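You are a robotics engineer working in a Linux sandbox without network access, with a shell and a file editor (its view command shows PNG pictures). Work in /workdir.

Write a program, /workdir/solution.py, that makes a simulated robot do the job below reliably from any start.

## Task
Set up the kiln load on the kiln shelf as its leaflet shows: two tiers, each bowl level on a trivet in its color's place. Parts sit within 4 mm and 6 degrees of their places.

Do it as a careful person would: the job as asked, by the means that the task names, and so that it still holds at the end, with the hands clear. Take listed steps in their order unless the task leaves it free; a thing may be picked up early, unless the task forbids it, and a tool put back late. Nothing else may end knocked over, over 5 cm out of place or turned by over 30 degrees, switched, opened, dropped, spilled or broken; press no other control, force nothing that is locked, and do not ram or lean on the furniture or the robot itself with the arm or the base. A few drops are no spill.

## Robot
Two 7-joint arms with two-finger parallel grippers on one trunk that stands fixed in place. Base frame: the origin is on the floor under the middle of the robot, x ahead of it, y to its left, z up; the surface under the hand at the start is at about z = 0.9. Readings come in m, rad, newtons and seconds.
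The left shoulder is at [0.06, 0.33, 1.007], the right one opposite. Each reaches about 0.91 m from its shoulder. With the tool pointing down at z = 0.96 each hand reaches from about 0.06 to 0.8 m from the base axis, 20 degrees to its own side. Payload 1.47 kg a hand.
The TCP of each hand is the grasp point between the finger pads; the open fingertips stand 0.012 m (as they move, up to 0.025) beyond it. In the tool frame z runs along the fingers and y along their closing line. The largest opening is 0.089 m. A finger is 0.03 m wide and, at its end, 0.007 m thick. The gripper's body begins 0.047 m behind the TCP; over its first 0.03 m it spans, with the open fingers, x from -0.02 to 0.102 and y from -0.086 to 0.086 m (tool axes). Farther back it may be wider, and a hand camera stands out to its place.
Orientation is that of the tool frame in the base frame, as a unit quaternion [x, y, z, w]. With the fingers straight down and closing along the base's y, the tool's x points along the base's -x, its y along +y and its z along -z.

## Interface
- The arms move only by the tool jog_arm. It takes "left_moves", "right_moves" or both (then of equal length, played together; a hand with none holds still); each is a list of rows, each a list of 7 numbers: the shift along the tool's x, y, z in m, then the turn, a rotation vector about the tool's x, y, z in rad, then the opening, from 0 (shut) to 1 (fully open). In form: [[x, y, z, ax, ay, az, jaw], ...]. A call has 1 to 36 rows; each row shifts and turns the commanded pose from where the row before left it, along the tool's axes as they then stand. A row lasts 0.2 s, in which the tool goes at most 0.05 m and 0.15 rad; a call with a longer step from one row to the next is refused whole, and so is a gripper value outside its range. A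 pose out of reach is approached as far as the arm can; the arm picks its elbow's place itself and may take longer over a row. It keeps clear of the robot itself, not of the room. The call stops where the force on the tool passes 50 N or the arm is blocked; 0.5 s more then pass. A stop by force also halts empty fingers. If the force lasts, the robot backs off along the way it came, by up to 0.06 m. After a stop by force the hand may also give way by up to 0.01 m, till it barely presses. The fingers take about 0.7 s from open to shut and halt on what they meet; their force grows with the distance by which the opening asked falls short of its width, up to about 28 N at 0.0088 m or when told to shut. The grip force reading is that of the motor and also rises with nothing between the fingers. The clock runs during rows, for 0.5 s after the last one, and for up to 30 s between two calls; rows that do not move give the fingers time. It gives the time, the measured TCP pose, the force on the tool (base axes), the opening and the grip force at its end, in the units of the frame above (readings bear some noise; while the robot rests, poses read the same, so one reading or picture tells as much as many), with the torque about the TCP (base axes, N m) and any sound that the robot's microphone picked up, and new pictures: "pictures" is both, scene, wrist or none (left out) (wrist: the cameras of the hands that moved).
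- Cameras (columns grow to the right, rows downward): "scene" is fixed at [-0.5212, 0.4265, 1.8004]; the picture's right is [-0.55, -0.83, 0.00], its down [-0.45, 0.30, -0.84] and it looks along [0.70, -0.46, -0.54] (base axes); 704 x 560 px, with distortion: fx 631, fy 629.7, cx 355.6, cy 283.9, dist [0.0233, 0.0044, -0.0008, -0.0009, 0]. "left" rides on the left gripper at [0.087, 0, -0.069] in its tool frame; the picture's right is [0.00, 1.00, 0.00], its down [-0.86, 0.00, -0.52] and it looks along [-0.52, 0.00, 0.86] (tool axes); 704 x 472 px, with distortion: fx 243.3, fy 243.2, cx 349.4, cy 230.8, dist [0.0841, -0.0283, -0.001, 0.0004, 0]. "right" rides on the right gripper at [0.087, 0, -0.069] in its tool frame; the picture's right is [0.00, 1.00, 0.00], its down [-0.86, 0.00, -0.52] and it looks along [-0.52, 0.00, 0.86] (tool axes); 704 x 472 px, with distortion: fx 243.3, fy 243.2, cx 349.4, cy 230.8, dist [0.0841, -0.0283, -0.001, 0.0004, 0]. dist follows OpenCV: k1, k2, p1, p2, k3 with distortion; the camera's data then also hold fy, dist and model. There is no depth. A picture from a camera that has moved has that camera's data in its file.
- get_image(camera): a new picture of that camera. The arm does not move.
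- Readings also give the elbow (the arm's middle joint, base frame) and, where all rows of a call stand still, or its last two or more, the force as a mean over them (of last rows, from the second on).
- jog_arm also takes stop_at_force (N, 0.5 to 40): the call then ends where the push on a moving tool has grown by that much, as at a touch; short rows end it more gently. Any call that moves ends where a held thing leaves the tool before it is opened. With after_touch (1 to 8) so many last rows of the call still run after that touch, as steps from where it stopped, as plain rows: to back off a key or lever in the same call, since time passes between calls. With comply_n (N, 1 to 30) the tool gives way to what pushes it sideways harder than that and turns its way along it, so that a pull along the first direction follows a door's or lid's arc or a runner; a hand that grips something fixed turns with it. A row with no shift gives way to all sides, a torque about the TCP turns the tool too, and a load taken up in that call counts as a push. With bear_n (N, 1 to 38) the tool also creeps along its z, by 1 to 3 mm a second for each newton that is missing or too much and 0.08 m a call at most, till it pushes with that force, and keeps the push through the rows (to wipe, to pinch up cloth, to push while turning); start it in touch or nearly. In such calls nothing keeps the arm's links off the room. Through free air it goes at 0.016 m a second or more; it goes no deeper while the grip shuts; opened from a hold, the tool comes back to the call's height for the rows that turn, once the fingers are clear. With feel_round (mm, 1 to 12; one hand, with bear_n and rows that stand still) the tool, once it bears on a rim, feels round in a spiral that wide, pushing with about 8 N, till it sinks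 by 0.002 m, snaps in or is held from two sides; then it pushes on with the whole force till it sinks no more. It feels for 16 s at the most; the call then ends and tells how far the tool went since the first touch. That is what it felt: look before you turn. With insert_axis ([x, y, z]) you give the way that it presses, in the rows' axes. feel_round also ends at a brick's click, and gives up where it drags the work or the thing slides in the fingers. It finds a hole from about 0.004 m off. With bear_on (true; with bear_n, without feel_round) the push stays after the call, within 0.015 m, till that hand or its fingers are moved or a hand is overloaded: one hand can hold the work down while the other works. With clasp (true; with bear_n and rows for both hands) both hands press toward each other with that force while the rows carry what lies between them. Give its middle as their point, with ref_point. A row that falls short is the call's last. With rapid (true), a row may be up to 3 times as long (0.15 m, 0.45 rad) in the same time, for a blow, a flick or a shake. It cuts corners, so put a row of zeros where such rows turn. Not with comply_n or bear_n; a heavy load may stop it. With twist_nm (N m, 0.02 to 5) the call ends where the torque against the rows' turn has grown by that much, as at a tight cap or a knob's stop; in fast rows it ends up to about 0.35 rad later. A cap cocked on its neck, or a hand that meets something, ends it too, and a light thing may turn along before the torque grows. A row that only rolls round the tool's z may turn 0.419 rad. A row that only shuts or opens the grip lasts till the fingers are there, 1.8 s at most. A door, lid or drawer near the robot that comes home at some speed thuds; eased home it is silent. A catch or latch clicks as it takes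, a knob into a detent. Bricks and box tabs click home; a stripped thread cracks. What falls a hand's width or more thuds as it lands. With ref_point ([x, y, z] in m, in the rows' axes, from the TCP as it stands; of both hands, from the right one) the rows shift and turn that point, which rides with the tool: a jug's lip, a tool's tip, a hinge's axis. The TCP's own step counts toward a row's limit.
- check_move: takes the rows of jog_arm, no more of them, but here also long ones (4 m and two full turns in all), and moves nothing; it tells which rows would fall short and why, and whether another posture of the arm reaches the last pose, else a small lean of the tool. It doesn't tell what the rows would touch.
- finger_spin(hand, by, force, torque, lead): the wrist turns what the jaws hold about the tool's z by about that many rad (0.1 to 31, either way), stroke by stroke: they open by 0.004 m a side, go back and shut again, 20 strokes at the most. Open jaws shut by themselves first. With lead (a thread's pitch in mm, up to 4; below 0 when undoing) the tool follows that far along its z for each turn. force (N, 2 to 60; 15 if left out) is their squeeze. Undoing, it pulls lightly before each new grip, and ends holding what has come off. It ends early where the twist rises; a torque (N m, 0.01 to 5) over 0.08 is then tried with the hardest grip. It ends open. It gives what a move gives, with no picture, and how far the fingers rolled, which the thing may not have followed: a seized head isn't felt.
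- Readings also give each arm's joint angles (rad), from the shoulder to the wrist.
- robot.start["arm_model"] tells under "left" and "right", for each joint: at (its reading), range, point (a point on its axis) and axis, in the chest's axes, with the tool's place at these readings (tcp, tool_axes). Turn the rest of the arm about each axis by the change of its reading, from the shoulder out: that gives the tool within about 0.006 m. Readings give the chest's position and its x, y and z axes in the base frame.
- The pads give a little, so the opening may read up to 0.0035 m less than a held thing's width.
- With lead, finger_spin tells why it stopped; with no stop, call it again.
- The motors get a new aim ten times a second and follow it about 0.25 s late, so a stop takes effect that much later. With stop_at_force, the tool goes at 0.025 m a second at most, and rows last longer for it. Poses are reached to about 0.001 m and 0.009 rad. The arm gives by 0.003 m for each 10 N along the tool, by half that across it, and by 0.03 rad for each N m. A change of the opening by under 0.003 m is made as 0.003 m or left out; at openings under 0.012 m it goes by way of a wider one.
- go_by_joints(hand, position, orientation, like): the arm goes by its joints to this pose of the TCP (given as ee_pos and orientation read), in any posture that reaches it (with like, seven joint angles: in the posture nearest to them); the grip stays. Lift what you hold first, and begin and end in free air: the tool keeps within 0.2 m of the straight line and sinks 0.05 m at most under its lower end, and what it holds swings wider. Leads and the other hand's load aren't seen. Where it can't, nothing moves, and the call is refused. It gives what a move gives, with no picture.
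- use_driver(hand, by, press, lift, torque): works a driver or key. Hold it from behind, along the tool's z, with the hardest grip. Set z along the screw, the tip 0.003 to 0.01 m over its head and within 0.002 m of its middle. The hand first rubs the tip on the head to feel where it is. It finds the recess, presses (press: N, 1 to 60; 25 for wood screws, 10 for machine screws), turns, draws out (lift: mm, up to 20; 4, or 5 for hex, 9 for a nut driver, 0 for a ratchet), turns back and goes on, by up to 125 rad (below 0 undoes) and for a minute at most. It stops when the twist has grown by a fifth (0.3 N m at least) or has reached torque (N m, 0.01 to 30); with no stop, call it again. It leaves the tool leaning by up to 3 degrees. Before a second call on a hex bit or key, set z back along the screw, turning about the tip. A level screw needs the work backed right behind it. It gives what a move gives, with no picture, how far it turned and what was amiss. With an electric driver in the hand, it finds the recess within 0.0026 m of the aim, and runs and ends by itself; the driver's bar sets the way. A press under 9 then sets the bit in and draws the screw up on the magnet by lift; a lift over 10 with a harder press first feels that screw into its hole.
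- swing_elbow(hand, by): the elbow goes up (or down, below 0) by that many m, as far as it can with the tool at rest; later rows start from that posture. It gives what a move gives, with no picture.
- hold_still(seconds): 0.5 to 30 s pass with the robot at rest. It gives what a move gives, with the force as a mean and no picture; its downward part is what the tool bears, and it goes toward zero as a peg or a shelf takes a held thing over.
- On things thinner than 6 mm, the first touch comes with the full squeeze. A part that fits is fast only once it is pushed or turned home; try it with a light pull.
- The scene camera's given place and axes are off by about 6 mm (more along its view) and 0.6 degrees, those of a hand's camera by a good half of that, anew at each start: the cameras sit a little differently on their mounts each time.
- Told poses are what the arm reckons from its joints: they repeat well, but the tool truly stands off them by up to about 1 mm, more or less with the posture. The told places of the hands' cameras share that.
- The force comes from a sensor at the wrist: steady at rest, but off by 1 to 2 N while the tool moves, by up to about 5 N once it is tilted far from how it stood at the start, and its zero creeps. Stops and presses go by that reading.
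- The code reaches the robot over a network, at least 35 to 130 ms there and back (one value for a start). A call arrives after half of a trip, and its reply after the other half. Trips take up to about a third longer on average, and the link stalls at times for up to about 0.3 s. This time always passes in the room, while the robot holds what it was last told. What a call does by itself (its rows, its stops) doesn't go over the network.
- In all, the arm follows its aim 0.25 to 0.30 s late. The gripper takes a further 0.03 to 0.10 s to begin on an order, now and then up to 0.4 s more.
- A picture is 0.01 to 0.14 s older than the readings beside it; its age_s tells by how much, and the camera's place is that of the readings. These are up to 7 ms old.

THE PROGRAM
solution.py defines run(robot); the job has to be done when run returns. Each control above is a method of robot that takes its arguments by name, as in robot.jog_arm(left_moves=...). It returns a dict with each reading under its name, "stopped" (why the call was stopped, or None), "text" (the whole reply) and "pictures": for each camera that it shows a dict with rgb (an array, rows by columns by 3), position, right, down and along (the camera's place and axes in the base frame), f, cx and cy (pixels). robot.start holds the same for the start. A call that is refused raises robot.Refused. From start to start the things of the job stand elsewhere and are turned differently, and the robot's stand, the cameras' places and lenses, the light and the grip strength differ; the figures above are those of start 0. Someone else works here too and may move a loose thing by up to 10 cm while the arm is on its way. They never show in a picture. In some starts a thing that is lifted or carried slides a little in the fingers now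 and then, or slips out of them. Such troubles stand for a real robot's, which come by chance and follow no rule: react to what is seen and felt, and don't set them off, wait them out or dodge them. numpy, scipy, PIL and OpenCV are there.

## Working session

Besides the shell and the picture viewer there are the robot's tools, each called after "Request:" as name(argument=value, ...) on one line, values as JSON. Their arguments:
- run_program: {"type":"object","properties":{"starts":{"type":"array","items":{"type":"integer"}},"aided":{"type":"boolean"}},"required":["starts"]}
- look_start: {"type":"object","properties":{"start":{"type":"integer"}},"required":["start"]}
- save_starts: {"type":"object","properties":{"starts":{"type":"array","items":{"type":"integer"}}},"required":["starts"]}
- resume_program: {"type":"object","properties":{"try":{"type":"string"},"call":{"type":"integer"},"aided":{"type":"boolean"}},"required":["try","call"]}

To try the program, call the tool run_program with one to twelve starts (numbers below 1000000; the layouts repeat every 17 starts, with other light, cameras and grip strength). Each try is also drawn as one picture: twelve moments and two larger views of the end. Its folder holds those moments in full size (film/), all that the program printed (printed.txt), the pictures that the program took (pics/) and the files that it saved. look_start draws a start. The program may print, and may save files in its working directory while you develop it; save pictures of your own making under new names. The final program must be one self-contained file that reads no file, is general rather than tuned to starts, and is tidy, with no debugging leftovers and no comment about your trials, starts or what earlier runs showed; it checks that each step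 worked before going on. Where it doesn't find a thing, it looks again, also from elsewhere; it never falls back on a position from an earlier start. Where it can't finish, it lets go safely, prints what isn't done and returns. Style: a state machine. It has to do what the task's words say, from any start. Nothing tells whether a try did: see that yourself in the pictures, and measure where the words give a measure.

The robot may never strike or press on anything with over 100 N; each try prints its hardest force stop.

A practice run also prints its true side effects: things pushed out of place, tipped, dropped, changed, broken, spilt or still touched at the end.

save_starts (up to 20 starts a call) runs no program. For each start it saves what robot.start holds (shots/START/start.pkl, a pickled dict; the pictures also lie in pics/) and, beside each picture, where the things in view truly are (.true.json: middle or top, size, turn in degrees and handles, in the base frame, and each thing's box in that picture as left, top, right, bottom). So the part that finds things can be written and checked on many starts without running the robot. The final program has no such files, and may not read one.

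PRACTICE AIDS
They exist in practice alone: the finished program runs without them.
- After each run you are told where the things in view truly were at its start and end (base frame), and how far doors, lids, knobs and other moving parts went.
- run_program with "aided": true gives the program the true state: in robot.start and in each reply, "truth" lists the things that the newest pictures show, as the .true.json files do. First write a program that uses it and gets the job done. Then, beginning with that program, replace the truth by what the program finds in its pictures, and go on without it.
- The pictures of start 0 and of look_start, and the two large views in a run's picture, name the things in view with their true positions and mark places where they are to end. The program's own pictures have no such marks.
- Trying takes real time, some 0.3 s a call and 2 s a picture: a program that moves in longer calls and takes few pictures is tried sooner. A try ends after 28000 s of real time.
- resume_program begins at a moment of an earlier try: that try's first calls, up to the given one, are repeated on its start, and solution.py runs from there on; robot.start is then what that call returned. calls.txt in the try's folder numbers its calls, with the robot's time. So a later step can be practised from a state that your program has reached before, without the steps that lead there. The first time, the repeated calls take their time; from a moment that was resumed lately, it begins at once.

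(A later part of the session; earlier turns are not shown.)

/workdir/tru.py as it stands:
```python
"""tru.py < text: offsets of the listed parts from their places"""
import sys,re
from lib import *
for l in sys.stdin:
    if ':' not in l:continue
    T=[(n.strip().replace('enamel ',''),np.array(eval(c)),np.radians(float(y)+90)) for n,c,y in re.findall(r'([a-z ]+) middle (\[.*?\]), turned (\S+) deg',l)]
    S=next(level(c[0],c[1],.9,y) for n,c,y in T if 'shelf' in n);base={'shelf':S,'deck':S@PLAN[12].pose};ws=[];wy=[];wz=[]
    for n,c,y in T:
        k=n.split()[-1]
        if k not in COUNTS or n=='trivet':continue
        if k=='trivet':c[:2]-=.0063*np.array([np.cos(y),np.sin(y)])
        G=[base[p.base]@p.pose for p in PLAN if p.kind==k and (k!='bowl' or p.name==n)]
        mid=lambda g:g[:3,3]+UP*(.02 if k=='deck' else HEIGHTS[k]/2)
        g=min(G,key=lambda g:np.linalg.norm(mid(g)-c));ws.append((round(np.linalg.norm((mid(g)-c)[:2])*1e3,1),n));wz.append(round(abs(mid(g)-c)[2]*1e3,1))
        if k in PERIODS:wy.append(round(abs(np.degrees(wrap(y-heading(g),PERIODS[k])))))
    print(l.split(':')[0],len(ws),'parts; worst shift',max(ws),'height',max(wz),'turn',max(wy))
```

```bash
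cd /workdir && python ver.py 032_start64615,.431,-.055,87 032_start66316,.463,-.004,3 032_start68000,.437,-.004,-82 032_start69701,.543,-.105,-93 032_start71402,.514,-.19,-96 032_start73103,.415,-.195,-90
python tru.py <<E
64615: kiln shelf middle [0.431, -0.055, 0.907], turned 87.0 degrees; kiln post middle [0.355, -0.122, 0.936], turned 135.0 degrees; kiln post middle [0.363, 0.02, 0.936], turned -176.0 degrees; steel deck middle [0.431, -0.055, 0.975], turned 87.0 degrees; red enamel bowl middle [0.396, -0.087, 0.929], turned -88.0 degrees; wing trivet middle [0.399, -0.091, 0.921], turned -154.0 degrees; yellow enamel bowl middle [0.4, -0.02, 0.929], turned -124.0 degrees; wing trivet middle [0.454, -0.103, 0.975], turned -154.0 degrees; wing trivet middle [0.403, -0.025, 0.921], turned -153.0 degrees; orange enamel bowl middle [0.383, -0.052, 0.983], turned 68.0 degrees; wing trivet middle [0.452, -0.014, 0.975], turned 86.0 degrees; purple enamel bowl middle [0.454, -0.097, 0.983], turned -137.0 degrees; wing trivet middle [0.377, -0.052, 0.975], turned 87.0 degrees; white enamel bowl middle [0.457, -0.013, 0.983], turned -164.0 degrees
66316: kiln shelf middle [0.463, -0.004, 0.907], turned 3.0 degrees; kiln post middle [0.532, 0.071, 0.936], turned 142.0 degrees; kiln post middle [0.538, -0.072, 0.936], turned 39.0 degrees; kiln post middle [0.395, -0.079, 0.936], turned 106.0 degrees; kiln post middle [0.388, 0.064, 0.936], turned -121.0 degrees; steel deck middle [0.464, -0.003, 0.975], turned 3.0 degrees; wing trivet middle [0.424, -0.023, 0.975], turned 2.0 degrees; wing trivet middle [0.503, -0.039, 0.921], turned -117.0 degrees; green enamel bowl middle [0.432, -0.039, 0.929], turned 87.0 degrees; blue enamel bowl middle [0.497, -0.036, 0.929], turned -174.0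 degrees; wing trivet middle [0.437, -0.041, 0.921], turned -117.0 degrees; orange enamel bowl middle [0.462, 0.046, 0.983], turned -42.0 degrees; wing trivet middle [0.512, -0.028, 0.975], turned -116.0 degrees; purple enamel bowl middle [0.425, -0.029, 0.983], turned 78.0 degrees; wing trivet middle [0.456, 0.042, 0.975], turned 123.0 degrees; white enamel bowl middle [0.506, -0.024, 0.983], turned 47.0 degrees
68000: kiln shelf middle [0.437, -0.004, 0.907], turned -82.0 degrees; kiln post middle [0.376, -0.086, 0.936], turned 159.0 degrees; kiln post middle [0.355, 0.057, 0.936], turned 179.0 degrees; kiln post middle [0.518, -0.066, 0.936], turned -142.0 degrees; kiln post middle [0.498, 0.078, 0.936], turned -73.0 degrees; steel deck middle [0.436, -0.004, 0.975], turned -82.0 degrees; yellow enamel bowl middle [0.475, -0.032, 0.929], turned 18.0 degrees; wing trivet middle [0.416, -0.054, 0.975], turned 158.0 degrees; wing trivet middle [0.415, -0.04, 0.921], turned -82.0 degrees; blue enamel bowl middle [0.409, -0.041, 0.929], turned -75.0 degrees; wing trivet middle [0.412, 0.035, 0.975], turned -82.0 degrees; orange enamel bowl middle [0.484, 0.004, 0.983], turned -156.0 degrees; wing trivet middle [0.47, -0.028, 0.921], turned 39.0 degrees; purple enamel bowl middle [0.407, 0.033, 0.983], turned -68.0 degrees; wing trivet middle [0.482, -0.003, 0.975], turned 158.0 degrees; white enamel bowl middle [0.418, -0.05, 0.983], turned -44.0 degrees
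69701: kiln shelf middle [0.543, -0.105, 0.907], turned -93.0 degrees; kiln post middle [0.612, -0.18, 0.936], turned 145.0 degrees; kiln post middle [0.475, -0.03, 0.936], turned -122.0 degrees; kiln post middle [0.467, -0.174, 0.936], turned -129.0 degrees; steel deck middle [0.544, -0.105, 0.975], turned -93.0 degrees; wing trivet middle [0.589, -0.102, 0.975], turned 27.0 degrees; yellow enamel bowl middle [0.573, -0.141, 0.929], turned 33.0 degrees; wing trivet middle [0.528, -0.063, 0.975], turned -92.0 degrees; wing trivet middle [0.514, -0.151, 0.975], turned 148.0 degrees; blue enamel bowl middle [0.509, -0.137, 0.929], turned 29.0 degrees; wing trivet middle [0.571, -0.145, 0.921], turned 147.0 degrees; orange enamel bowl middle [0.592, -0.107, 0.983], turned 25.0 degrees; purple enamel bowl middle [0.522, -0.063, 0.983], turned -125.0 degrees; wing trivet middle [0.514, -0.137, 0.921], turned -93.0 degrees; white enamel bowl middle [0.518, -0.147, 0.983], turned -141.0 degrees
71402: kiln shelf middle [0.514, -0.19, 0.907], turned -96.0 degrees; kiln post middle [0.436, -0.253, 0.936], turned 28.0 degrees; kiln post middle [0.45, -0.11, 0.936], turned -60.0 degrees; kiln post middle [0.578, -0.269, 0.936], turned 133.0 degrees; steel deck middle [0.515, -0.19, 0.975], turned -96.0 degrees; yellow enamel bowl middle [0.544, -0.226, 0.929], turned 80.0 degrees; wing trivet middle [0.549, -0.226, 0.921], turned -96.0 degrees; wing trivet middle [0.569, -0.196, 0.975], turned -96.0 degrees; blue enamel bowl middle [0.479, -0.219, 0.929], turned -130.0 degrees; wing trivet middle [0.476, -0.214, 0.921], turned 24.0 degrees; orange enamel bowl middle [0.562, -0.194, 0.983], turned -11.0 degrees; wing trivet middle [0.483, -0.233, 0.975], turned 144.0 degrees; purple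 enamel bowl middle [0.495, -0.147, 0.983], turned 42.0 degrees; wing trivet middle [0.493, -0.142, 0.975], turned 24.0 degrees; white enamel bowl middle [0.487, -0.229, 0.983], turned -111.0 degrees
73103: kiln shelf middle [0.415, -0.195, 0.907], turned -90.0 degrees; kiln post middle [0.487, -0.122, 0.936], turned 69.0 degrees; kiln post middle [0.342, -0.267, 0.936], turned 11.0 degrees; kiln post middle [0.342, -0.123, 0.936], turned -14.0 degrees; kiln post middle [0.487, -0.267, 0.936], turned 120.0 degrees; steel deck middle [0.415, -0.196, 0.975], turned -90.0 degrees; wing trivet middle [0.444, -0.168, 0.921], turned 150.0 degrees; wing trivet middle [0.388, -0.162, 0.921], turned -90.0 degrees; yellow enamel bowl middle [0.447, -0.229, 0.929], turned 135.0 degrees; wing trivet middle [0.445, -0.233, 0.921], turned 150.0 degrees; wing trivet middle [0.397, -0.237, 0.975], turned -90.0 degrees; blue enamel bowl middle [0.381, -0.229, 0.929], turned 165.0 degrees; wing trivet middle [0.461, -0.2, 0.975], turned 150.0 degrees; orange enamel bowl middle [0.463, -0.195, 0.983], turned 89.0 degrees; wing trivet middle [0.389, -0.159, 0.975], turned 150.0 degrees; purple enamel bowl middle [0.391, -0.154, 0.983], turned 70.0 degrees
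E
```

```text
032_start64615 0.7/0(0.92) 0.4/0(0.89) 1.0/0(0.93) 2.0/0(0.93) 0.8/0(0.83) 0.9/0(0.81) 1.1/0(0.81) 0.5/0(0.77) 0.5/0(0.88) 2.3/0(0.93) 0.9/0(0.89)
032_start66316 0.8/0(0.92) 0.6/0(0.87) 0.6/0(0.93) 1.1/0(0.93) 0.7/0(0.89) 0.6/0(0.80) 0.8/0(0.88) 0.6/0(0.81) 0.8/0(0.89) 1.2/0(0.93) 0.8/0(0.90)
032_start68000 0.4/0(0.93) 0.5/0(0.88) 2.8/0(0.93) 0.4/0(0.93) 0.6/0(0.83) 0.9/0(0.84) 0.7/0(0.86) 0.5/0(0.86) 0.5/0(0.90) 1.0/0(0.93) 1.8/0(0.91)
032_start69701 0.9/0(0.93) 1.7/0(0.89) 0.8/0(0.93) 0.8/0(0.93) 1.0/0(0.80) 0.6/0(0.80) 0.5/0(0.85) 0.6/0(0.82) 0.1/0(0.88) 0.3/0(0.92) 1.2/0(0.87)
032_start71402 0.9/0(0.92) 1.3/0(0.89) 0.8/0(0.93) 1.0/0(0.93) 0.9/0(0.77) 0.3/0(0.81) 0.5/0(0.78) 0.8/0(0.84) 0.9/0(0.91) 0.7/0(0.93) 0.9/0(0.90)
032_start73103 1.3/0(0.91) 1.0/0(0.88) 0.6/0(0.93) 1.1/0(0.93) 0.6/0(0.76) 0.4/0(0.74) 0.3/0(0.70) 0.9/0(0.74) 0.2/0(0.90) 0.7/0(0.93) 0.9/0(0.90)
64615 13 parts; worst shift (np.float64(1.7), 'white bowl') height 0.7 turn 1
66316 15 parts; worst shift (np.float64(2.6), 'orange bowl') height 0.7 turn 1
68000 15 parts; worst shift (np.float64(1.8), 'white bowl') height 0.7 turn 1
69701 14 parts; worst shift (np.float64(2.1), 'white bowl') height 0.7 turn 1
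71402 14 parts; worst shift (np.float64(1.9), 'wing trivet') height 0.7 turn 0
73103 15 parts; worst shift (np.float64(1.4), 'yellow bowl') height 0.7 turn 0
```

View /workdir/v.png

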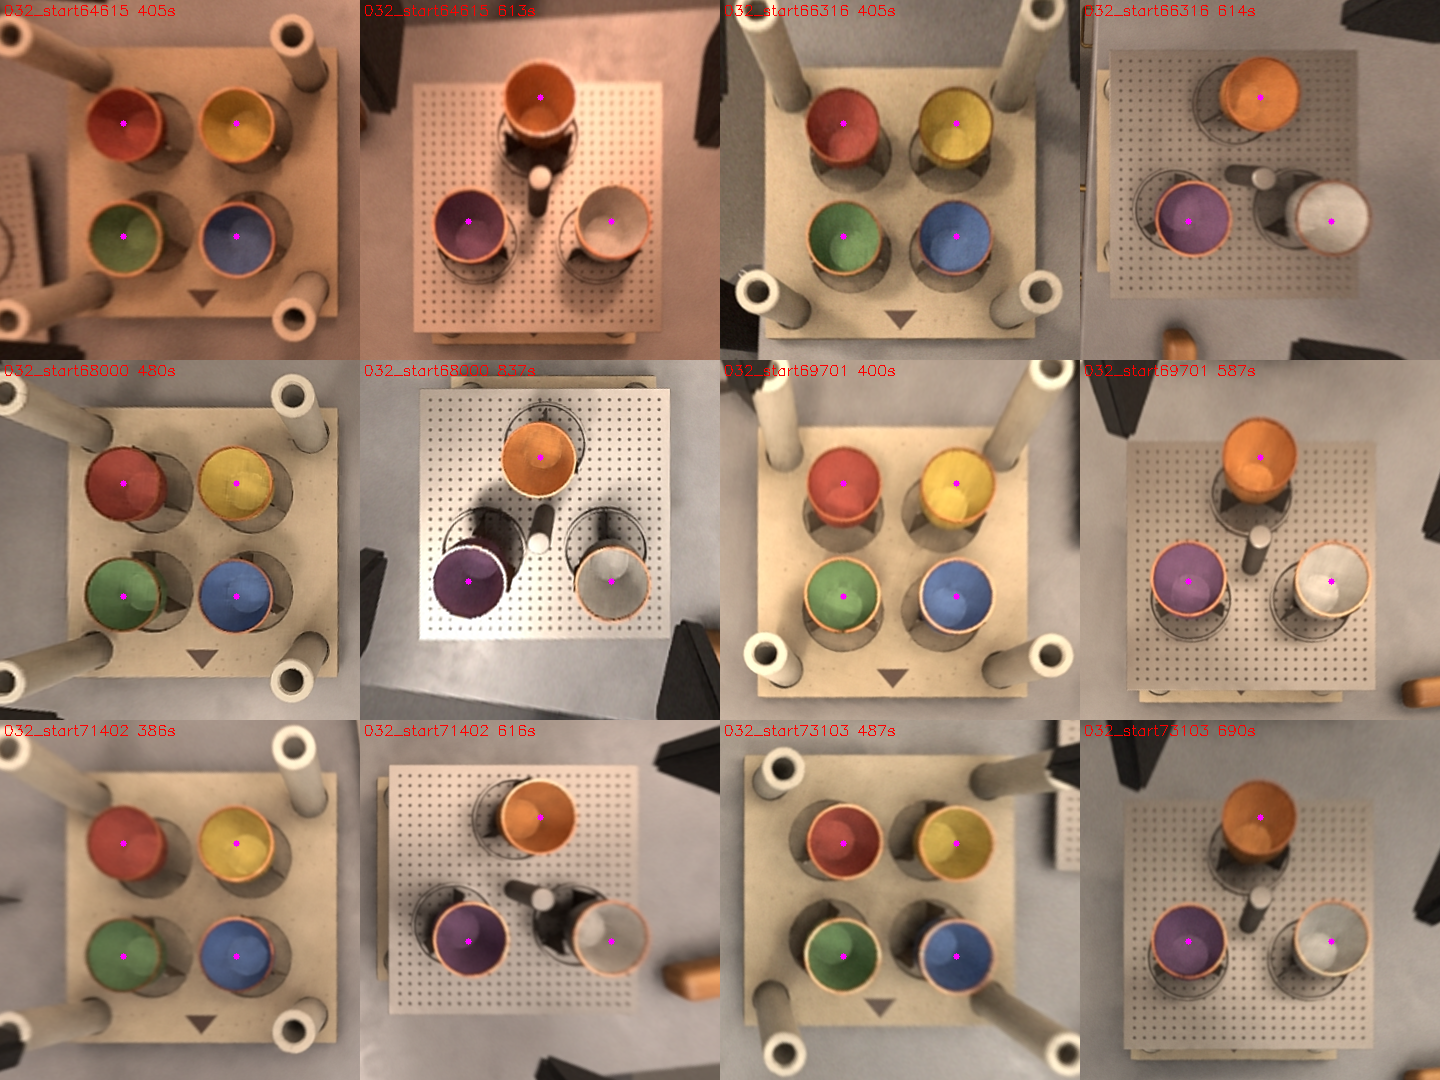

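View /workdir/runs/032_start68000/film.png

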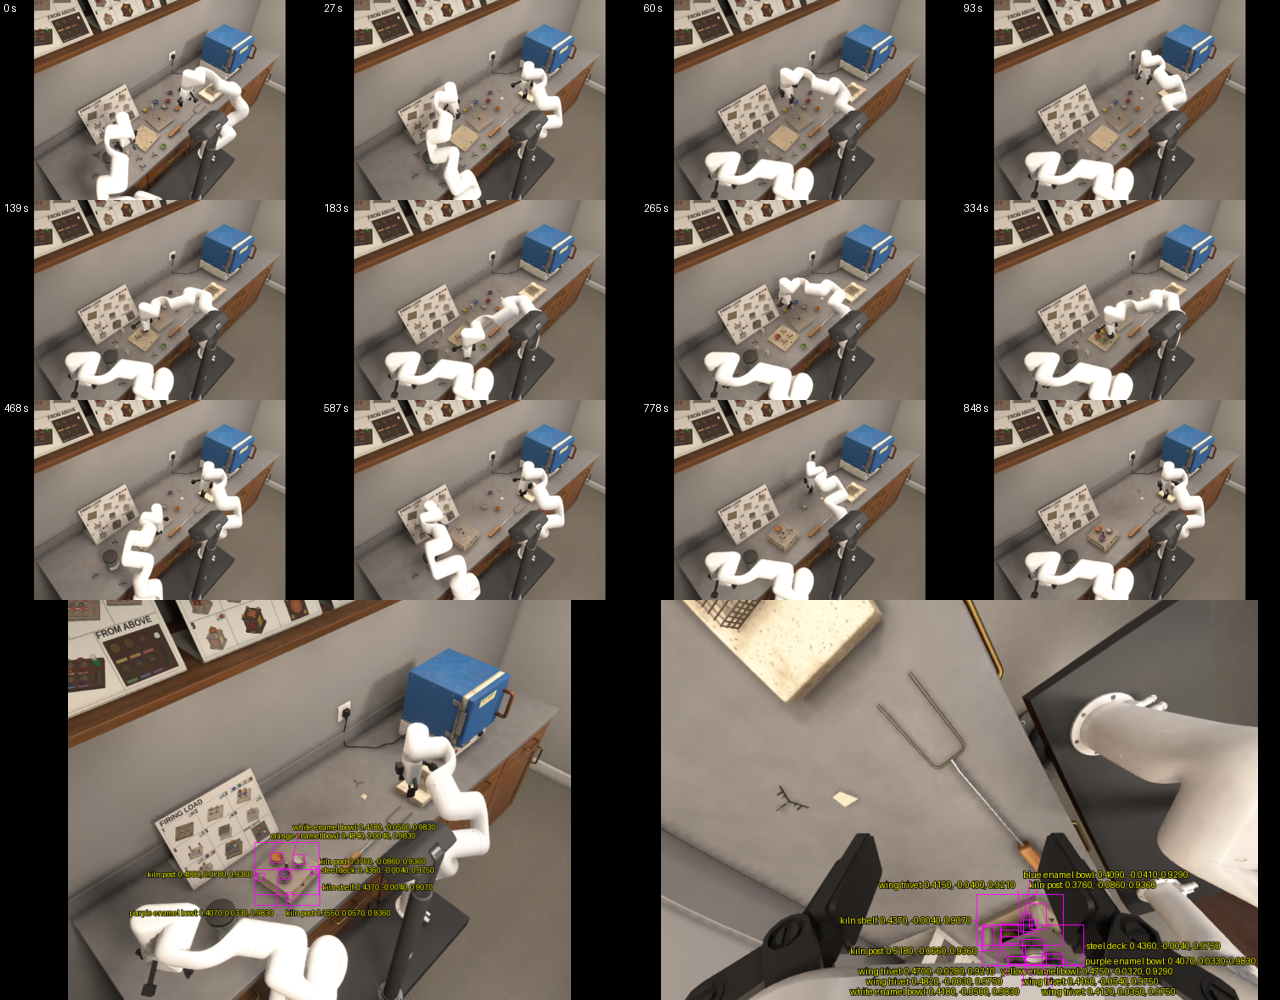

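Request:
run_program(starts=[42502,74804,76505,78206,79907,81608])

```text
start 42502: the program ran to its end; ended at 678 s after 449 calls; force stops 0; side effects: none; picture: runs/033_start42502/film.png
truly, at the start (base frame, m): kiln shelf middle [0.514, -0.19, 0.907], turned -96.0 degrees; kiln post middle [0.432, 0.048, 0.927], turned 140.0 degrees; kiln post middle [0.391, -0.035, 0.927], turned 3.0 degrees; kiln post middle [0.66, -0.074, 0.927], turned -69.0 degrees; kiln post middle [0.379, -0.315, 0.927], turned 125.0 degrees; steel deck middle [0.58, -0.393, 0.92], turned -89.0 degrees; wing trivet middle [0.372, -0.184, 0.91], turned -19.0 degrees; red enamel bowl middle [0.575, -0.636, 0.91], turned -101.0 degrees; wing trivet middle [0.659, -0.143, 0.91], turned -69.0 degrees; yellow enamel bowl middle [0.745, -0.402, 0.91], turned -78.0 degrees; wing trivet middle [0.38, 0.225, 0.91], turned -77.0 degrees; green enamel bowl middle [0.521, -0.528, 0.91], turned 167.0 degrees; wing trivet middle [0.54, -0.029, 0.91], turned -58.0 degrees; blue enamel bowl middle [0.685, -0.621, 0.91], turned -64.0 degrees; wing trivet middle [0.452, -0.008, 0.91], turned 100.0 degrees; orange enamel bowl middle [0.714, -0.488, 0.91], turned -65.0 degrees
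truly, at the end (base frame, m): kiln shelf middle [0.514, -0.19, 0.907], turned -96.0 degrees; kiln post middle [0.435, -0.254, 0.936], turned 28.0 degrees; kiln post middle [0.594, -0.125, 0.936], turned -18.0 degrees; kiln post middle [0.451, -0.111, 0.936], turned -61.0 degrees; kiln post middle [0.579, -0.269, 0.936], turned 134.0 degrees; steel deck middle [0.515, -0.189, 0.975], turned -96.0 degrees; yellow enamel bowl middle [0.543, -0.227, 0.929], turned -144.0 degrees; wing trivet middle [0.568, -0.196, 0.975], turned -95.0 degrees; blue enamel bowl middle [0.478, -0.218, 0.929], turned 35.0 degrees; wing trivet middle [0.476, -0.214, 0.921], turned 24.0 degrees; orange enamel bowl middle [0.561, -0.194, 0.983], turned -11.0 degrees; wing trivet middle [0.482, -0.234, 0.975], turned 144.0 degrees; purple enamel bowl middle [0.495, -0.146, 0.983], turned 63.0 degrees; wing trivet middle [0.493, -0.14, 0.975], turned 24.0 degrees; white enamel bowl middle [0.486, -0.227, 0.983], turned -107.0 degrees; firing fork middle [0.42, -0.585, 0.911], turned -86.0 degrees
Trouble in CARRY: stopped in row 4 (right hand): the held thing left the tool
The kiln load is set up.

start 74804: the program ran to its end; ended at 666 s after 437 calls; force stops 0; side effects: none; picture: runs/033_start74804/film.png
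truly, at the start (base frame, m): kiln shelf middle [0.415, -0.095, 0.907], turned -90.0 degrees; kiln post middle [0.536, -0.076, 0.927], turned -100.0 degrees; kiln post middle [0.643, -0.395, 0.927], turned 35.0 degrees; kiln post middle [0.448, 0.036, 0.927], turned 140.0 degrees; kiln post middle [0.358, -0.215, 0.927], turned 107.0 degrees; steel deck middle [0.5, -0.298, 0.92], turned -85.0 degrees; wing trivet middle [0.267, -0.026, 0.91], turned -93.0 degrees; red enamel bowl middle [0.513, -0.562, 0.91], turned 5.0 degrees; wing trivet middle [0.305, 0.053, 0.91], turned 120.0 degrees; yellow enamel bowl middle [0.555, -0.137, 0.91], turned -47.0 degrees; wing trivet middle [0.427, 0.099, 0.91], turned -78.0 degrees; green enamel bowl middle [0.611, -0.515, 0.91], turned -108.0 degrees; wing trivet middle [0.546, 0.05, 0.91], turned -53.0 degrees; blue enamel bowl middle [0.442, -0.64, 0.91], turned -156.0 degrees; wing trivet middle [0.323, 0.162, 0.91], turned -12.0 degrees; orange enamel bowl middle [0.616, -0.617, 0.91], turned 129.0 degrees
truly, at the end (base frame, m): kiln shelf middle [0.415, -0.095, 0.907], turned -90.0 degrees; kiln post middle [0.343, -0.167, 0.936], turned -99.0 degrees; kiln post middle [0.486, -0.167, 0.936], turned 64.0 degrees; kiln post middle [0.342, -0.023, 0.936], turned 140.0 degrees; kiln post middle [0.486, -0.023, 0.936], turned 127.0 degrees; steel deck middle [0.416, -0.095, 0.975], turned -90.0 degrees; wing trivet middle [0.461, -0.1, 0.975], turned 150.0 degrees; yellow enamel bowl middle [0.45, -0.127, 0.929], turned -16.0 degrees; wing trivet middle [0.388, -0.142, 0.975], turned 151.0 degrees; wing trivet middle [0.387, -0.128, 0.921], turned -91.0 degrees; blue enamel bowl middle [0.382, -0.127, 0.929],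 turned -96.0 degrees; wing trivet middle [0.397, -0.054, 0.975], turned -89.0 degrees; orange enamel bowl middle [0.464, -0.094, 0.983], turned -157.0 degrees; purple enamel bowl middle [0.391, -0.054, 0.983], turned -42.0 degrees; wing trivet middle [0.446, -0.123, 0.921], turned 30.0 degrees; white enamel bowl middle [0.392, -0.137, 0.983], turned -44.0 degrees
The kiln load is set up.

start 76505: the program ran to its end; ended at 648 s after 430 calls; force stops 0; side effects: none; picture: runs/033_start76505/film.png
truly, at the start (base frame, m): kiln shelf middle [0.51, -0.062, 0.907], turned -90.0 degrees; kiln post middle [0.467, 0.079, 0.927], turned -52.0 degrees; kiln post middle [0.56, 0.078, 0.927], turned 171.0 degrees; kiln post middle [0.386, -0.161, 0.927], turned 105.0 degrees; kiln post middle [0.514, -0.442, 0.927], turned 88.0 degrees; steel deck middle [0.6, -0.26, 0.92], turned -90.0 degrees; wing trivet middle [0.367, -0.093, 0.91], turned 131.0 degrees; red enamel bowl middle [0.734, -0.522, 0.91], turned 25.0 degrees; wing trivet middle [0.383, 0.121, 0.91], turned -52.0 degrees; yellow enamel bowl middle [0.739, -0.194, 0.91], turned 60.0 degrees; wing trivet middle [0.618, 0.072, 0.91], turned -5.0 degrees; green enamel bowl middle [0.584, -0.396, 0.91], turned -161.0 degrees; wing trivet middle [0.625, 0.173, 0.91], turned -148.0 degrees; blue enamel bowl middle [0.665, -0.432, 0.91], turned -177.0 degrees; wing trivet middle [0.629, 0.244, 0.91], turned -104.0 degrees; orange enamel bowl middle [0.748, -0.309, 0.91], turned -127.0 degrees
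truly, at the end (base frame, m): kiln shelf middle [0.51, -0.062, 0.907], turned -90.0 degrees; kiln post middle [0.438, -0.135, 0.936], turned 156.0 degrees; kiln post middle [0.582, -0.133, 0.936], turned 105.0 degrees; kiln post middle [0.438, 0.01, 0.936], turned 148.0 degrees; steel deck middle [0.51, -0.061, 0.975], turned -90.0 degrees; red enamel bowl middle [0.543, -0.027, 0.929], turned -140.0 degrees; wing trivet middle [0.548, -0.029, 0.921], turned -90.0 degrees; yellow enamel bowl middle [0.543, -0.095, 0.929], turned 120.0 degrees; wing trivet middle [0.554, -0.056, 0.975], turned 31.0 degrees; green enamel bowl middle [0.477, -0.029, 0.929], turned -109.0 degrees; wing trivet middle [0.474, -0.1, 0.921], turned 151.0 degrees; blue enamel bowl middle [0.477, -0.095, 0.929], turned -140.0 degrees; wing trivet middle [0.492, -0.102, 0.975], turned -90.0 degrees; orange enamel bowl middle [0.557, -0.06, 0.983], turned 38.0 degrees; wing trivet middle [0.493, -0.019, 0.975], turned -90.0 degrees; purple enamel bowl middle [0.485, -0.019, 0.983], turned 126.0 degrees
The kiln load is set up.

start 78206: the program ran to its end; ended at 619 s after 409 calls; force stops 0; side effects: none; picture: runs/033_start78206/film.png
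truly, at the start (base frame, m): kiln shelf middle [0.346, -0.164, 0.907], turned 2.0 degrees; kiln post middle [0.546, -0.042, 0.927], turned -7.0 degrees; kiln post middle [0.421, -0.012, 0.927], turned -10.0 degrees; kiln post middle [0.58, -0.095, 0.927], turned -178.0 degrees; kiln post middle [0.557, -0.166, 0.927], turned 94.0 degrees; steel deck middle [0.64, -0.371, 0.92], turned -2.0 degrees; wing trivet middle [0.259, -0.029, 0.91], turned -101.0 degrees; red enamel bowl middle [0.648, -0.534, 0.91], turned -19.0 degrees; wing trivet middle [0.353, 0.014, 0.91], turned 42.0 degrees; yellow enamel bowl middle [0.485, -0.307, 0.91], turned -161.0 degrees; wing trivet middle [0.479, -0.001, 0.91], turned 158.0 degrees; green enamel bowl middle [0.428, -0.554, 0.91], turned 97.0 degrees; wing trivet middle [0.516, 0.128, 0.91], turned -58.0 degrees; blue enamel bowl middle [0.612, -0.615, 0.91], turned 57.0 degrees; wing trivet middle [0.293, 0.235, 0.91], turned 29.0 degrees; orange enamel bowl middle [0.472, -0.451, 0.91], turned -114.0 degrees
truly, at the end (base frame, m): kiln shelf middle [0.346, -0.164, 0.907], turned 2.0 degrees; kiln post middle [0.271, -0.095, 0.936], turned 10.0 degrees; kiln post middle [0.421, -0.234, 0.936], turned -37.0 degrees; kiln post middle [0.277, -0.24, 0.936], turned -176.0 degrees; kiln post middle [0.414, -0.089, 0.936], turned 111.0 degrees; steel deck middle [0.346, -0.164, 0.975], turned 2.0 degrees; wing trivet middle [0.316, -0.135, 0.921], turned -118.0 degrees; wing trivet middle [0.379, -0.191, 0.921], turned 3.0 degrees; yellow enamel bowl middle [0.378, -0.13, 0.929], turned -129.0 degrees; wing trivet middle [0.34, -0.12, 0.975], turned 123.0 degrees; green enamel bowl middle [0.315, -0.198, 0.929], turned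 160.0 degrees; wing trivet middle [0.394, -0.189, 0.975], turned -118.0 degrees; blue enamel bowl middle [0.381, -0.196, 0.929], turned 106.0 degrees; wing trivet middle [0.378, -0.124, 0.921], turned 1.0 degrees; orange enamel bowl middle [0.344, -0.116, 0.983], turned -67.0 degrees; wing trivet middle [0.306, -0.184, 0.975], turned 2.0 degrees
The kiln load is set up.

start 79907: the program ran to its end; ended at 653 s after 437 calls; force stops 0; side effects: none; picture: runs/033_start79907/film.png
truly, at the start (base frame, m): kiln shelf middle [0.515, -0.195, 0.907], turned -90.0 degrees; kiln post middle [0.646, -0.05, 0.927], turned -128.0 degrees; kiln post middle [0.636, 0.047, 0.927], turned 14.0 degrees; kiln post middle [0.66, -0.224, 0.927], turned 133.0 degrees; kiln post middle [0.498, -0.026, 0.927], turned 28.0 degrees; steel deck middle [0.597, -0.393, 0.92], turned -90.0 degrees; wing trivet middle [0.586, -0.014, 0.91], turned 10.0 degrees; red enamel bowl middle [0.54, -0.567, 0.91], turned -38.0 degrees; wing trivet middle [0.465, 0.198, 0.91], turned 23.0 degrees; yellow enamel bowl middle [0.739, -0.348, 0.91], turned -85.0 degrees; wing trivet middle [0.374, -0.222, 0.91], turned -174.0 degrees; green enamel bowl middle [0.732, -0.518, 0.91], turned 27.0 degrees; wing trivet middle [0.435, -0.05, 0.91], turned -107.0 degrees; blue enamel bowl middle [0.634, -0.66, 0.91], turned 175.0 degrees; wing trivet middle [0.412, 0.035, 0.91], turned -77.0 degrees; orange enamel bowl middle [0.528, -0.642, 0.91], turned 155.0 degrees
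truly, at the end (base frame, m): kiln shelf middle [0.515, -0.195, 0.907], turned -90.0 degrees; kiln post middle [0.443, -0.124, 0.936], turned -128.0 degrees; kiln post middle [0.443, -0.267, 0.936], turned -16.0 degrees; kiln post middle [0.587, -0.267, 0.936], turned -2.0 degrees; steel deck middle [0.514, -0.195, 0.975], turned -90.0 degrees; wing trivet middle [0.497, -0.235, 0.975], turned -90.0 degrees; yellow enamel bowl middle [0.549, -0.227, 0.929], turned -141.0 degrees; wing trivet middle [0.568, -0.196, 0.975], turned -90.0 degrees; blue enamel bowl middle [0.483, -0.228, 0.929], turned 145.0 degrees; wing trivet middle [0.554, -0.228, 0.921], turned -90.0 degrees; orange enamel bowl middle [0.563, -0.195, 0.983], turned -161.0 degrees; wing trivet middle [0.479, -0.225, 0.921], turned 30.0 degrees; purple enamel bowl middle [0.491, -0.153, 0.983], turned -45.0 degrees; wing trivet middle [0.489, -0.149, 0.975], turned 30.0 degrees; white enamel bowl middle [0.491, -0.235, 0.983], turned -132.0 degrees; firing fork middle [0.42, -0.585, 0.911], turned -86.0 degrees
The kiln load is set up.

start 81608: the program ran to its end; ended at 669 s after 449 calls; force stops 0; side effects: none; picture: runs/033_start81608/film.png
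truly, at the start (base frame, m): kiln shelf middle [0.415, 0.005, 0.907], turned -90.0 degrees; kiln post middle [0.436, 0.178, 0.927], turned -172.0 degrees; kiln post middle [0.287, -0.098, 0.927], turned -122.0 degrees; kiln post middle [0.581, 0.05, 0.927], turned -62.0 degrees; kiln post middle [0.593, -0.055, 0.927], turned -122.0 degrees; steel deck middle [0.5, -0.21, 0.92], turned -90.0 degrees; wing trivet middle [0.266, 0.02, 0.91], turned 77.0 degrees; red enamel bowl middle [0.524, -0.467, 0.91], turned 160.0 degrees; wing trivet middle [0.377, 0.182, 0.91], turned 89.0 degrees; yellow enamel bowl middle [0.601, -0.423, 0.91], turned -40.0 degrees; wing trivet middle [0.559, 0.119, 0.91], turned -104.0 degrees; green enamel bowl middle [0.421, -0.363, 0.91], turned -81.0 degrees; wing trivet middle [0.514, 0.236, 0.91], turned -156.0 degrees; blue enamel bowl middle [0.523, -0.368, 0.91], turned -32.0 degrees; wing trivet middle [0.311, 0.434, 0.91], turned -84.0 degrees; orange enamel bowl middle [0.622, -0.52, 0.91], turned 107.0 degrees
truly, at the end (base frame, m): kiln shelf middle [0.415, 0.005, 0.907], turned -90.0 degrees; kiln post middle [0.342, 0.077, 0.936], turned -171.0 degrees; kiln post middle [0.486, -0.067, 0.936], turned -137.0 degrees; kiln post middle [0.343, -0.067, 0.936], turned -61.0 degrees; kiln post middle [0.487, 0.078, 0.936], turned -107.0 degrees; steel deck middle [0.415, 0.004, 0.975], turned -90.0 degrees; wing trivet middle [0.446, -0.024, 0.921], turned 30.0 degrees; yellow enamel bowl middle [0.447, -0.028, 0.929], turned 20.0 degrees; wing trivet middle [0.388, -0.028, 0.921], turned -90.0 degrees; wing trivet middle [0.389, -0.044, 0.975], turned 150.0 degrees; blue enamel bowl middle [0.382, -0.027, 0.929], turned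 28.0 degrees; wing trivet middle [0.47, 0.005, 0.975], turned -90.0 degrees; orange enamel bowl middle [0.462, 0.005, 0.983], turned -178.0 degrees; purple enamel bowl middle [0.392, 0.044, 0.983], turned -25.0 degrees; wing trivet middle [0.39, 0.05, 0.975], turned 31.0 degrees; white enamel bowl middle [0.391, -0.037, 0.983], turned -38.0 degrees
The kiln load is set up.
```

```bash
cd /workdir && cmp solution.py final_candidate4.py && echo same; sed -n 1,60p solution.py; grep -n -i -E "start [0-9]|trial|earlier run|debug|imwrite|\.save|np\.load|TODO" solution.py; grep -n "print(" solution.py
```

```text
same
"""Set up a two-tier kiln load on the kiln shelf, as its leaflet shows.

Every thing is found by fitting its outline to the pictures of the hand cameras. A state machine
then fills the leaflet's places in order: it plans a grasp, looks, picks, looks at the part in the
hand, sets it down by touch and checks the result. Lengths are in metres, angles in radians.
"""
from copy import copy
from dataclasses import dataclass, field, replace
from enum import Enum, auto
from functools import cached_property, lru_cache
from itertools import islice, product

import cv2
import numpy as np
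from numpy.lib.stride_tricks import sliding_window_view
from scipy.ndimage import maximum_filter
from scipy.spatial.transform import Rotation
from scipy.special import ndtr

MM = 0.001
TURN = 2 * np.pi
THIRD = TURN / 3
ALL_ROUND = np.arange(24) * TURN / 24
THREE_WAYS = np.arange(3) * THIRD
UP = np.array([0.0, 0.0, 1.0])


# ------------------------------------------------------------------------------------------------
# Frames
# ------------------------------------------------------------------------------------------------

def frame(position=(0, 0, 0), rotation=np.eye(3)):
    pose = np.eye(4)
    pose[:3, :3], pose[:3, 3] = rotation, position
    return pose


def spin(vector):
    return Rotation.from_rotvec(vector).as_matrix()


def level(x=0.0, y=0.0, z=0.0, yaw=0.0):
    cos, sin = np.cos(yaw), np.sin(yaw)
    return frame((x, y, z), [[cos, -sin, 0], [sin, cos, 0], [0, 0, 1]])


def attitude(yaw, lean, twirl=0.0):
    """A rotation that leans the z axis toward yaw, after a twirl about it."""
    return Rotation.from_euler("ZYZ", [yaw, lean, twirl]).as_matrix()


def inverse(pose):
    return frame(-pose[:3, :3].T @ pose[:3, 3], pose[:3, :3].T)


def apply(pose, points):
    return np.asarray(points) @ pose[:3, :3].T + pose[:3, 3]


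def raised(pose, height):
1677:                print(f"Trouble in {state.name}: {str(trouble).split(';')[0]}")
1856:            print(f"There is no way to bring the {place.name} to its place.")
2024:            print("A thing that the job needs is not to be found.")
2057:        print("Not done: " + ", ".join(left) if left else "The kiln load is set up.")
```

```bash
cd /workdir && python ver.py 033_start42502,.514,-.19,-96 033_start74804,.415,-.095,-90 033_start76505,.51,-.062,-90 033_start78206,.346,-.164,2 033_start79907,.515,-.195,-90 033_start81608,.415,.005,-90
python tru.py <<E
42502: kiln shelf middle [0.514, -0.19, 0.907], turned -96.0 degrees; kiln post middle [0.435, -0.254, 0.936], turned 28.0 degrees; kiln post middle [0.594, -0.125, 0.936], turned -18.0 degrees; kiln post middle [0.451, -0.111, 0.936], turned -61.0 degrees; kiln post middle [0.579, -0.269, 0.936], turned 134.0 degrees; steel deck middle [0.515, -0.189, 0.975], turned -96.0 degrees; yellow enamel bowl middle [0.543, -0.227, 0.929], turned -144.0 degrees; wing trivet middle [0.568, -0.196, 0.975], turned -95.0 degrees; blue enamel bowl middle [0.478, -0.218, 0.929], turned 35.0 degrees; wing trivet middle [0.476, -0.214, 0.921], turned 24.0 degrees; orange enamel bowl middle [0.561, -0.194, 0.983], turned -11.0 degrees; wing trivet middle [0.482, -0.234, 0.975], turned 144.0 degrees; purple enamel bowl middle [0.495, -0.146, 0.983], turned 63.0 degrees; wing trivet middle [0.493, -0.14, 0.975], turned 24.0 degrees; white enamel bowl middle [0.486, -0.227, 0.983], turned -107.0 degrees
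74804: kiln shelf middle [0.415, -0.095, 0.907], turned -90.0 degrees; kiln post middle [0.343, -0.167, 0.936], turned -99.0 degrees; kiln post middle [0.486, -0.167, 0.936], turned 64.0 degrees; kiln post middle [0.342, -0.023, 0.936], turned 140.0 degrees; kiln post middle [0.486, -0.023, 0.936], turned 127.0 degrees; steel deck middle [0.416, -0.095, 0.975], turned -90.0 degrees; wing trivet middle [0.461, -0.1, 0.975], turned 150.0 degrees; yellow enamel bowl middle [0.45, -0.127, 0.929], turned -16.0 degrees; wing trivet middle [0.388, -0.142, 0.975], turned 151.0 degrees; wing trivet middle [0.387, -0.128, 0.921], turned -91.0 degrees; blue enamel bowl middle [0.382, -0.127, 0.929], turned -96.0 degrees; wing trivet middle [0.397, -0.054, 0.975], turned -89.0 degrees; orange enamel bowl middle [0.464, -0.094, 0.983], turned -157.0 degrees; purple enamel bowl middle [0.391, -0.054, 0.983], turned -42.0 degrees; wing trivet middle [0.446, -0.123, 0.921], turned 30.0 degrees; white enamel bowl middle [0.392, -0.137, 0.983], turned -44.0 degrees
76505: kiln shelf middle [0.51, -0.062, 0.907], turned -90.0 degrees; kiln post middle [0.438, -0.135, 0.936], turned 156.0 degrees; kiln post middle [0.582, -0.133, 0.936], turned 105.0 degrees; kiln post middle [0.438, 0.01, 0.936], turned 148.0 degrees; steel deck middle [0.51, -0.061, 0.975], turned -90.0 degrees; red enamel bowl middle [0.543, -0.027, 0.929], turned -140.0 degrees; wing trivet middle [0.548, -0.029, 0.921], turned -90.0 degrees; yellow enamel bowl middle [0.543, -0.095, 0.929], turned 120.0 degrees; wing trivet middle [0.554, -0.056, 0.975], turned 31.0 degrees; green enamel bowl middle [0.477, -0.029, 0.929], turned -109.0 degrees; wing trivet middle [0.474, -0.1, 0.921], turned 151.0 degrees; blue enamel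 bowl middle [0.477, -0.095, 0.929], turned -140.0 degrees; wing trivet middle [0.492, -0.102, 0.975], turned -90.0 degrees; orange enamel bowl middle [0.557, -0.06, 0.983], turned 38.0 degrees; wing trivet middle [0.493, -0.019, 0.975], turned -90.0 degrees; purple enamel bowl middle [0.485, -0.019, 0.983], turned 126.0 degrees
78206: kiln shelf middle [0.346, -0.164, 0.907], turned 2.0 degrees; kiln post middle [0.271, -0.095, 0.936], turned 10.0 degrees; kiln post middle [0.421, -0.234, 0.936], turned -37.0 degrees; kiln post middle [0.277, -0.24, 0.936], turned -176.0 degrees; kiln post middle [0.414, -0.089, 0.936], turned 111.0 degrees; steel deck middle [0.346, -0.164, 0.975], turned 2.0 degrees; wing trivet middle [0.316, -0.135, 0.921], turned -118.0 degrees; wing trivet middle [0.379, -0.191, 0.921], turned 3.0 degrees; yellow enamel bowl middle [0.378, -0.13, 0.929], turned -129.0 degrees; wing trivet middle [0.34, -0.12, 0.975], turned 123.0 degrees; green enamel bowl middle [0.315, -0.198, 0.929], turned 160.0 degrees; wing trivet middle [0.394, -0.189, 0.975], turned -118.0 degrees; blue enamel bowl middle [0.381, -0.196, 0.929], turned 106.0 degrees; wing trivet middle [0.378, -0.124, 0.921], turned 1.0 degrees; orange enamel bowl middle [0.344, -0.116, 0.983], turned -67.0 degrees; wing trivet middle [0.306, -0.184, 0.975], turned 2.0 degrees
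79907: kiln shelf middle [0.515, -0.195, 0.907], turned -90.0 degrees; kiln post middle [0.443, -0.124, 0.936], turned -128.0 degrees; kiln post middle [0.443, -0.267, 0.936], turned -16.0 degrees; kiln post middle [0.587, -0.267, 0.936], turned -2.0 degrees; steel deck middle [0.514, -0.195, 0.975], turned -90.0 degrees; wing trivet middle [0.497, -0.235, 0.975], turned -90.0 degrees; yellow enamel bowl middle [0.549, -0.227, 0.929], turned -141.0 degrees; wing trivet middle [0.568, -0.196, 0.975], turned -90.0 degrees; blue enamel bowl middle [0.483, -0.228, 0.929], turned 145.0 degrees; wing trivet middle [0.554, -0.228, 0.921], turned -90.0 degrees; orange enamel bowl middle [0.563, -0.195, 0.983], turned -161.0 degrees; wing trivet middle [0.479, -0.225, 0.921], turned 30.0 degrees; purple enamel bowl middle [0.491, -0.153, 0.983], turned -45.0 degrees; wing trivet middle [0.489, -0.149, 0.975], turned 30.0 degrees; white enamel bowl middle [0.491, -0.235, 0.983], turned -132.0 degrees
81608: kiln shelf middle [0.415, 0.005, 0.907], turned -90.0 degrees; kiln post middle [0.342, 0.077, 0.936], turned -171.0 degrees; kiln post middle [0.486, -0.067, 0.936], turned -137.0 degrees; kiln post middle [0.343, -0.067, 0.936], turned -61.0 degrees; kiln post middle [0.487, 0.078, 0.936], turned -107.0 degrees; steel deck middle [0.415, 0.004, 0.975], turned -90.0 degrees; wing trivet middle [0.446, -0.024, 0.921], turned 30.0 degrees; yellow enamel bowl middle [0.447, -0.028, 0.929], turned 20.0 degrees; wing trivet middle [0.388, -0.028, 0.921], turned -90.0 degrees; wing trivet middle [0.389, -0.044, 0.975], turned 150.0 degrees; blue enamel bowl middle [0.382, -0.027, 0.929], turned 28.0 degrees; wing trivet middle [0.47, 0.005, 0.975], turned -90.0 degrees; orange enamel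 bowl middle [0.462, 0.005, 0.983], turned -178.0 degrees; purple enamel bowl middle [0.392, 0.044, 0.983], turned -25.0 degrees; wing trivet middle [0.39, 0.05, 0.975], turned 31.0 degrees; white enamel bowl middle [0.391, -0.037, 0.983], turned -38.0 degrees
E
echo; for d in runs/03[123]_*; do echo $d $(grep -c "left the tool" $d/printed.txt) $(grep -c Trouble $d/printed.txt) $(tail -1 $d/printed.txt); done
```

```text
033_start42502 0.9/0(0.93) 1.2/0(0.92) 1.0/0(0.93) 1.1/0(0.93) 0.8/0(0.84) 0.8/0(0.87) 0.8/0(0.82) 0.8/0(0.86) 1.3/0(0.92) 0.6/0(0.93) 1.1/0(0.92)
033_start74804 0.3/0(0.92) 2.6/0(0.89) 0.2/0(0.93) 0.7/0(0.93) 0.8/0(0.82) 0.6/0(0.80) 0.5/0(0.85) 0.4/0(0.83) 1.1/0(0.90) 1.2/0(0.93) 1.2/0(0.91)
033_start76505 0.5/0(0.93) 1.2/0(0.90) 0.5/0(0.93) 0.9/0(0.93) 1.0/0(0.81) 0.3/0(0.83) 0.3/0(0.86) 0.6/0(0.81) 0.7/0(0.90) 0.3/0(0.93) 0.9/0(0.91)
033_start78206 2.1/0(0.90) 0.5/0(0.85) 1.5/0(0.93) 1.5/0(0.93) 0.2/0(0.83) 0.8/0(0.77) 0.9/0(0.81) 0.8/0(0.81) 0.2/0(0.90) 0.5/0(0.92) 0.4/0(0.88)
033_start79907 0.6/0(0.93) 0.9/0(0.90) 0.6/0(0.93) 1.2/0(0.93) 0.8/0(0.82) 0.6/0(0.84) 0.8/0(0.80) 0.3/0(0.88) 0.7/0(0.89) 0.5/0(0.93) 0.8/0(0.90)
033_start81608 0.4/0(0.93) 0.7/0(0.89) 0.6/0(0.93) 0.9/0(0.93) 0.8/0(0.80) 0.9/0(0.83) 1.1/0(0.86) 0.2/0(0.84) 1.3/0(0.90) 2.1/0(0.93) 0.4/0(0.91)
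42502 14 parts; worst shift (np.float64(1.8), 'white bowl') height 0.7 turn 1
74804 15 parts; worst shift (np.float64(2.2), 'yellow bowl') height 0.7 turn 1
76505 15 parts; worst shift (np.float64(2.2), 'orange bowl') height 0.7 turn 1
78206 15 parts; worst shift (np.float64(1.7), 'wing trivet') height 0.7 turn 1
79907 14 parts; worst shift (np.float64(2.5), 'wing trivet') height 0.7 turn 0
81608 15 parts; worst shift (np.float64(3.0), 'wing trivet') height 0.7 turn 1

runs/031_start54409 1 1 The kiln load is set up.
runs/031_start56110 1 1 The kiln load is set up.
runs/031_start57811 0 0 The kiln load is set up.
runs/031_start59512 1 1 The kiln load is set up.
runs/031_start61213 0 0 The kiln load is set up.
runs/031_start62914 0 0 The kiln load is set up.
runs/032_start64615 0 0 The kiln load is set up.
runs/032_start66316 0 0 The kiln load is set up.
runs/032_start68000 3 3 The kiln load is set up.
runs/032_start69701 0 0 The kiln load is set up.
runs/032_start71402 0 0 The kiln load is set up.
runs/032_start73103 0 0 The kiln load is set up.
runs/033_start42502 1 1 The kiln load is set up.
runs/033_start74804 0 0 The kiln load is set up.
runs/033_start76505 0 0 The kiln load is set up.
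runs/033_start78206 0 0 The kiln load is set up.
runs/033_start79907 0 0 The kiln load is set up.
runs/033_start81608 0 0 The kiln load is set up.
```

View /workdir/v.png

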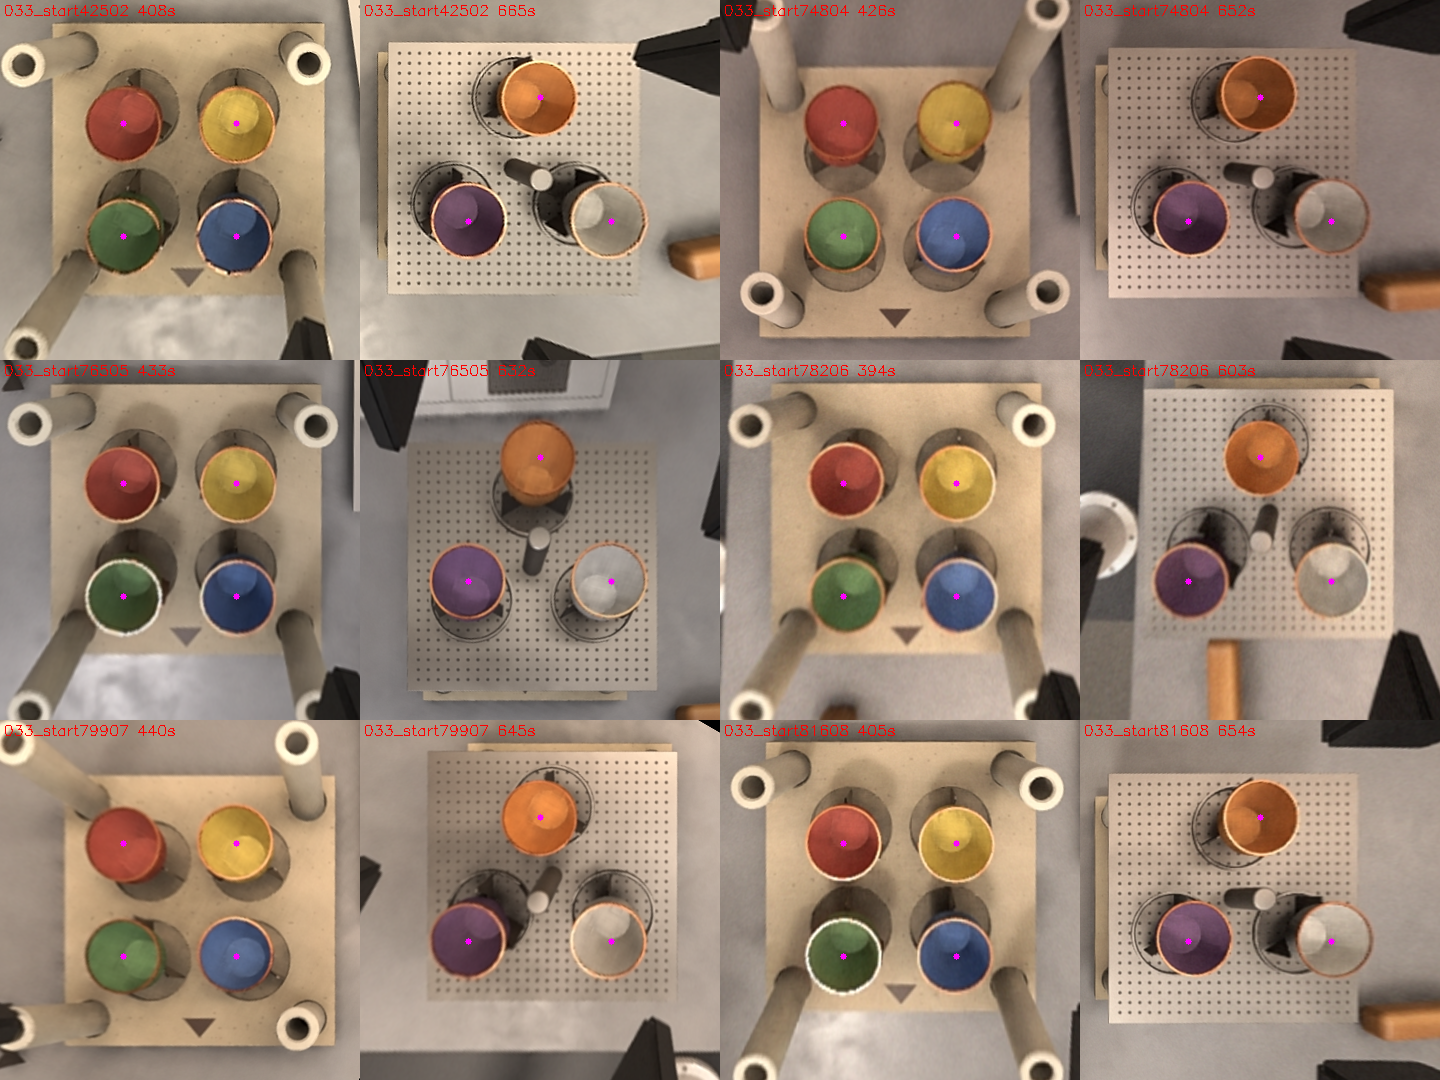

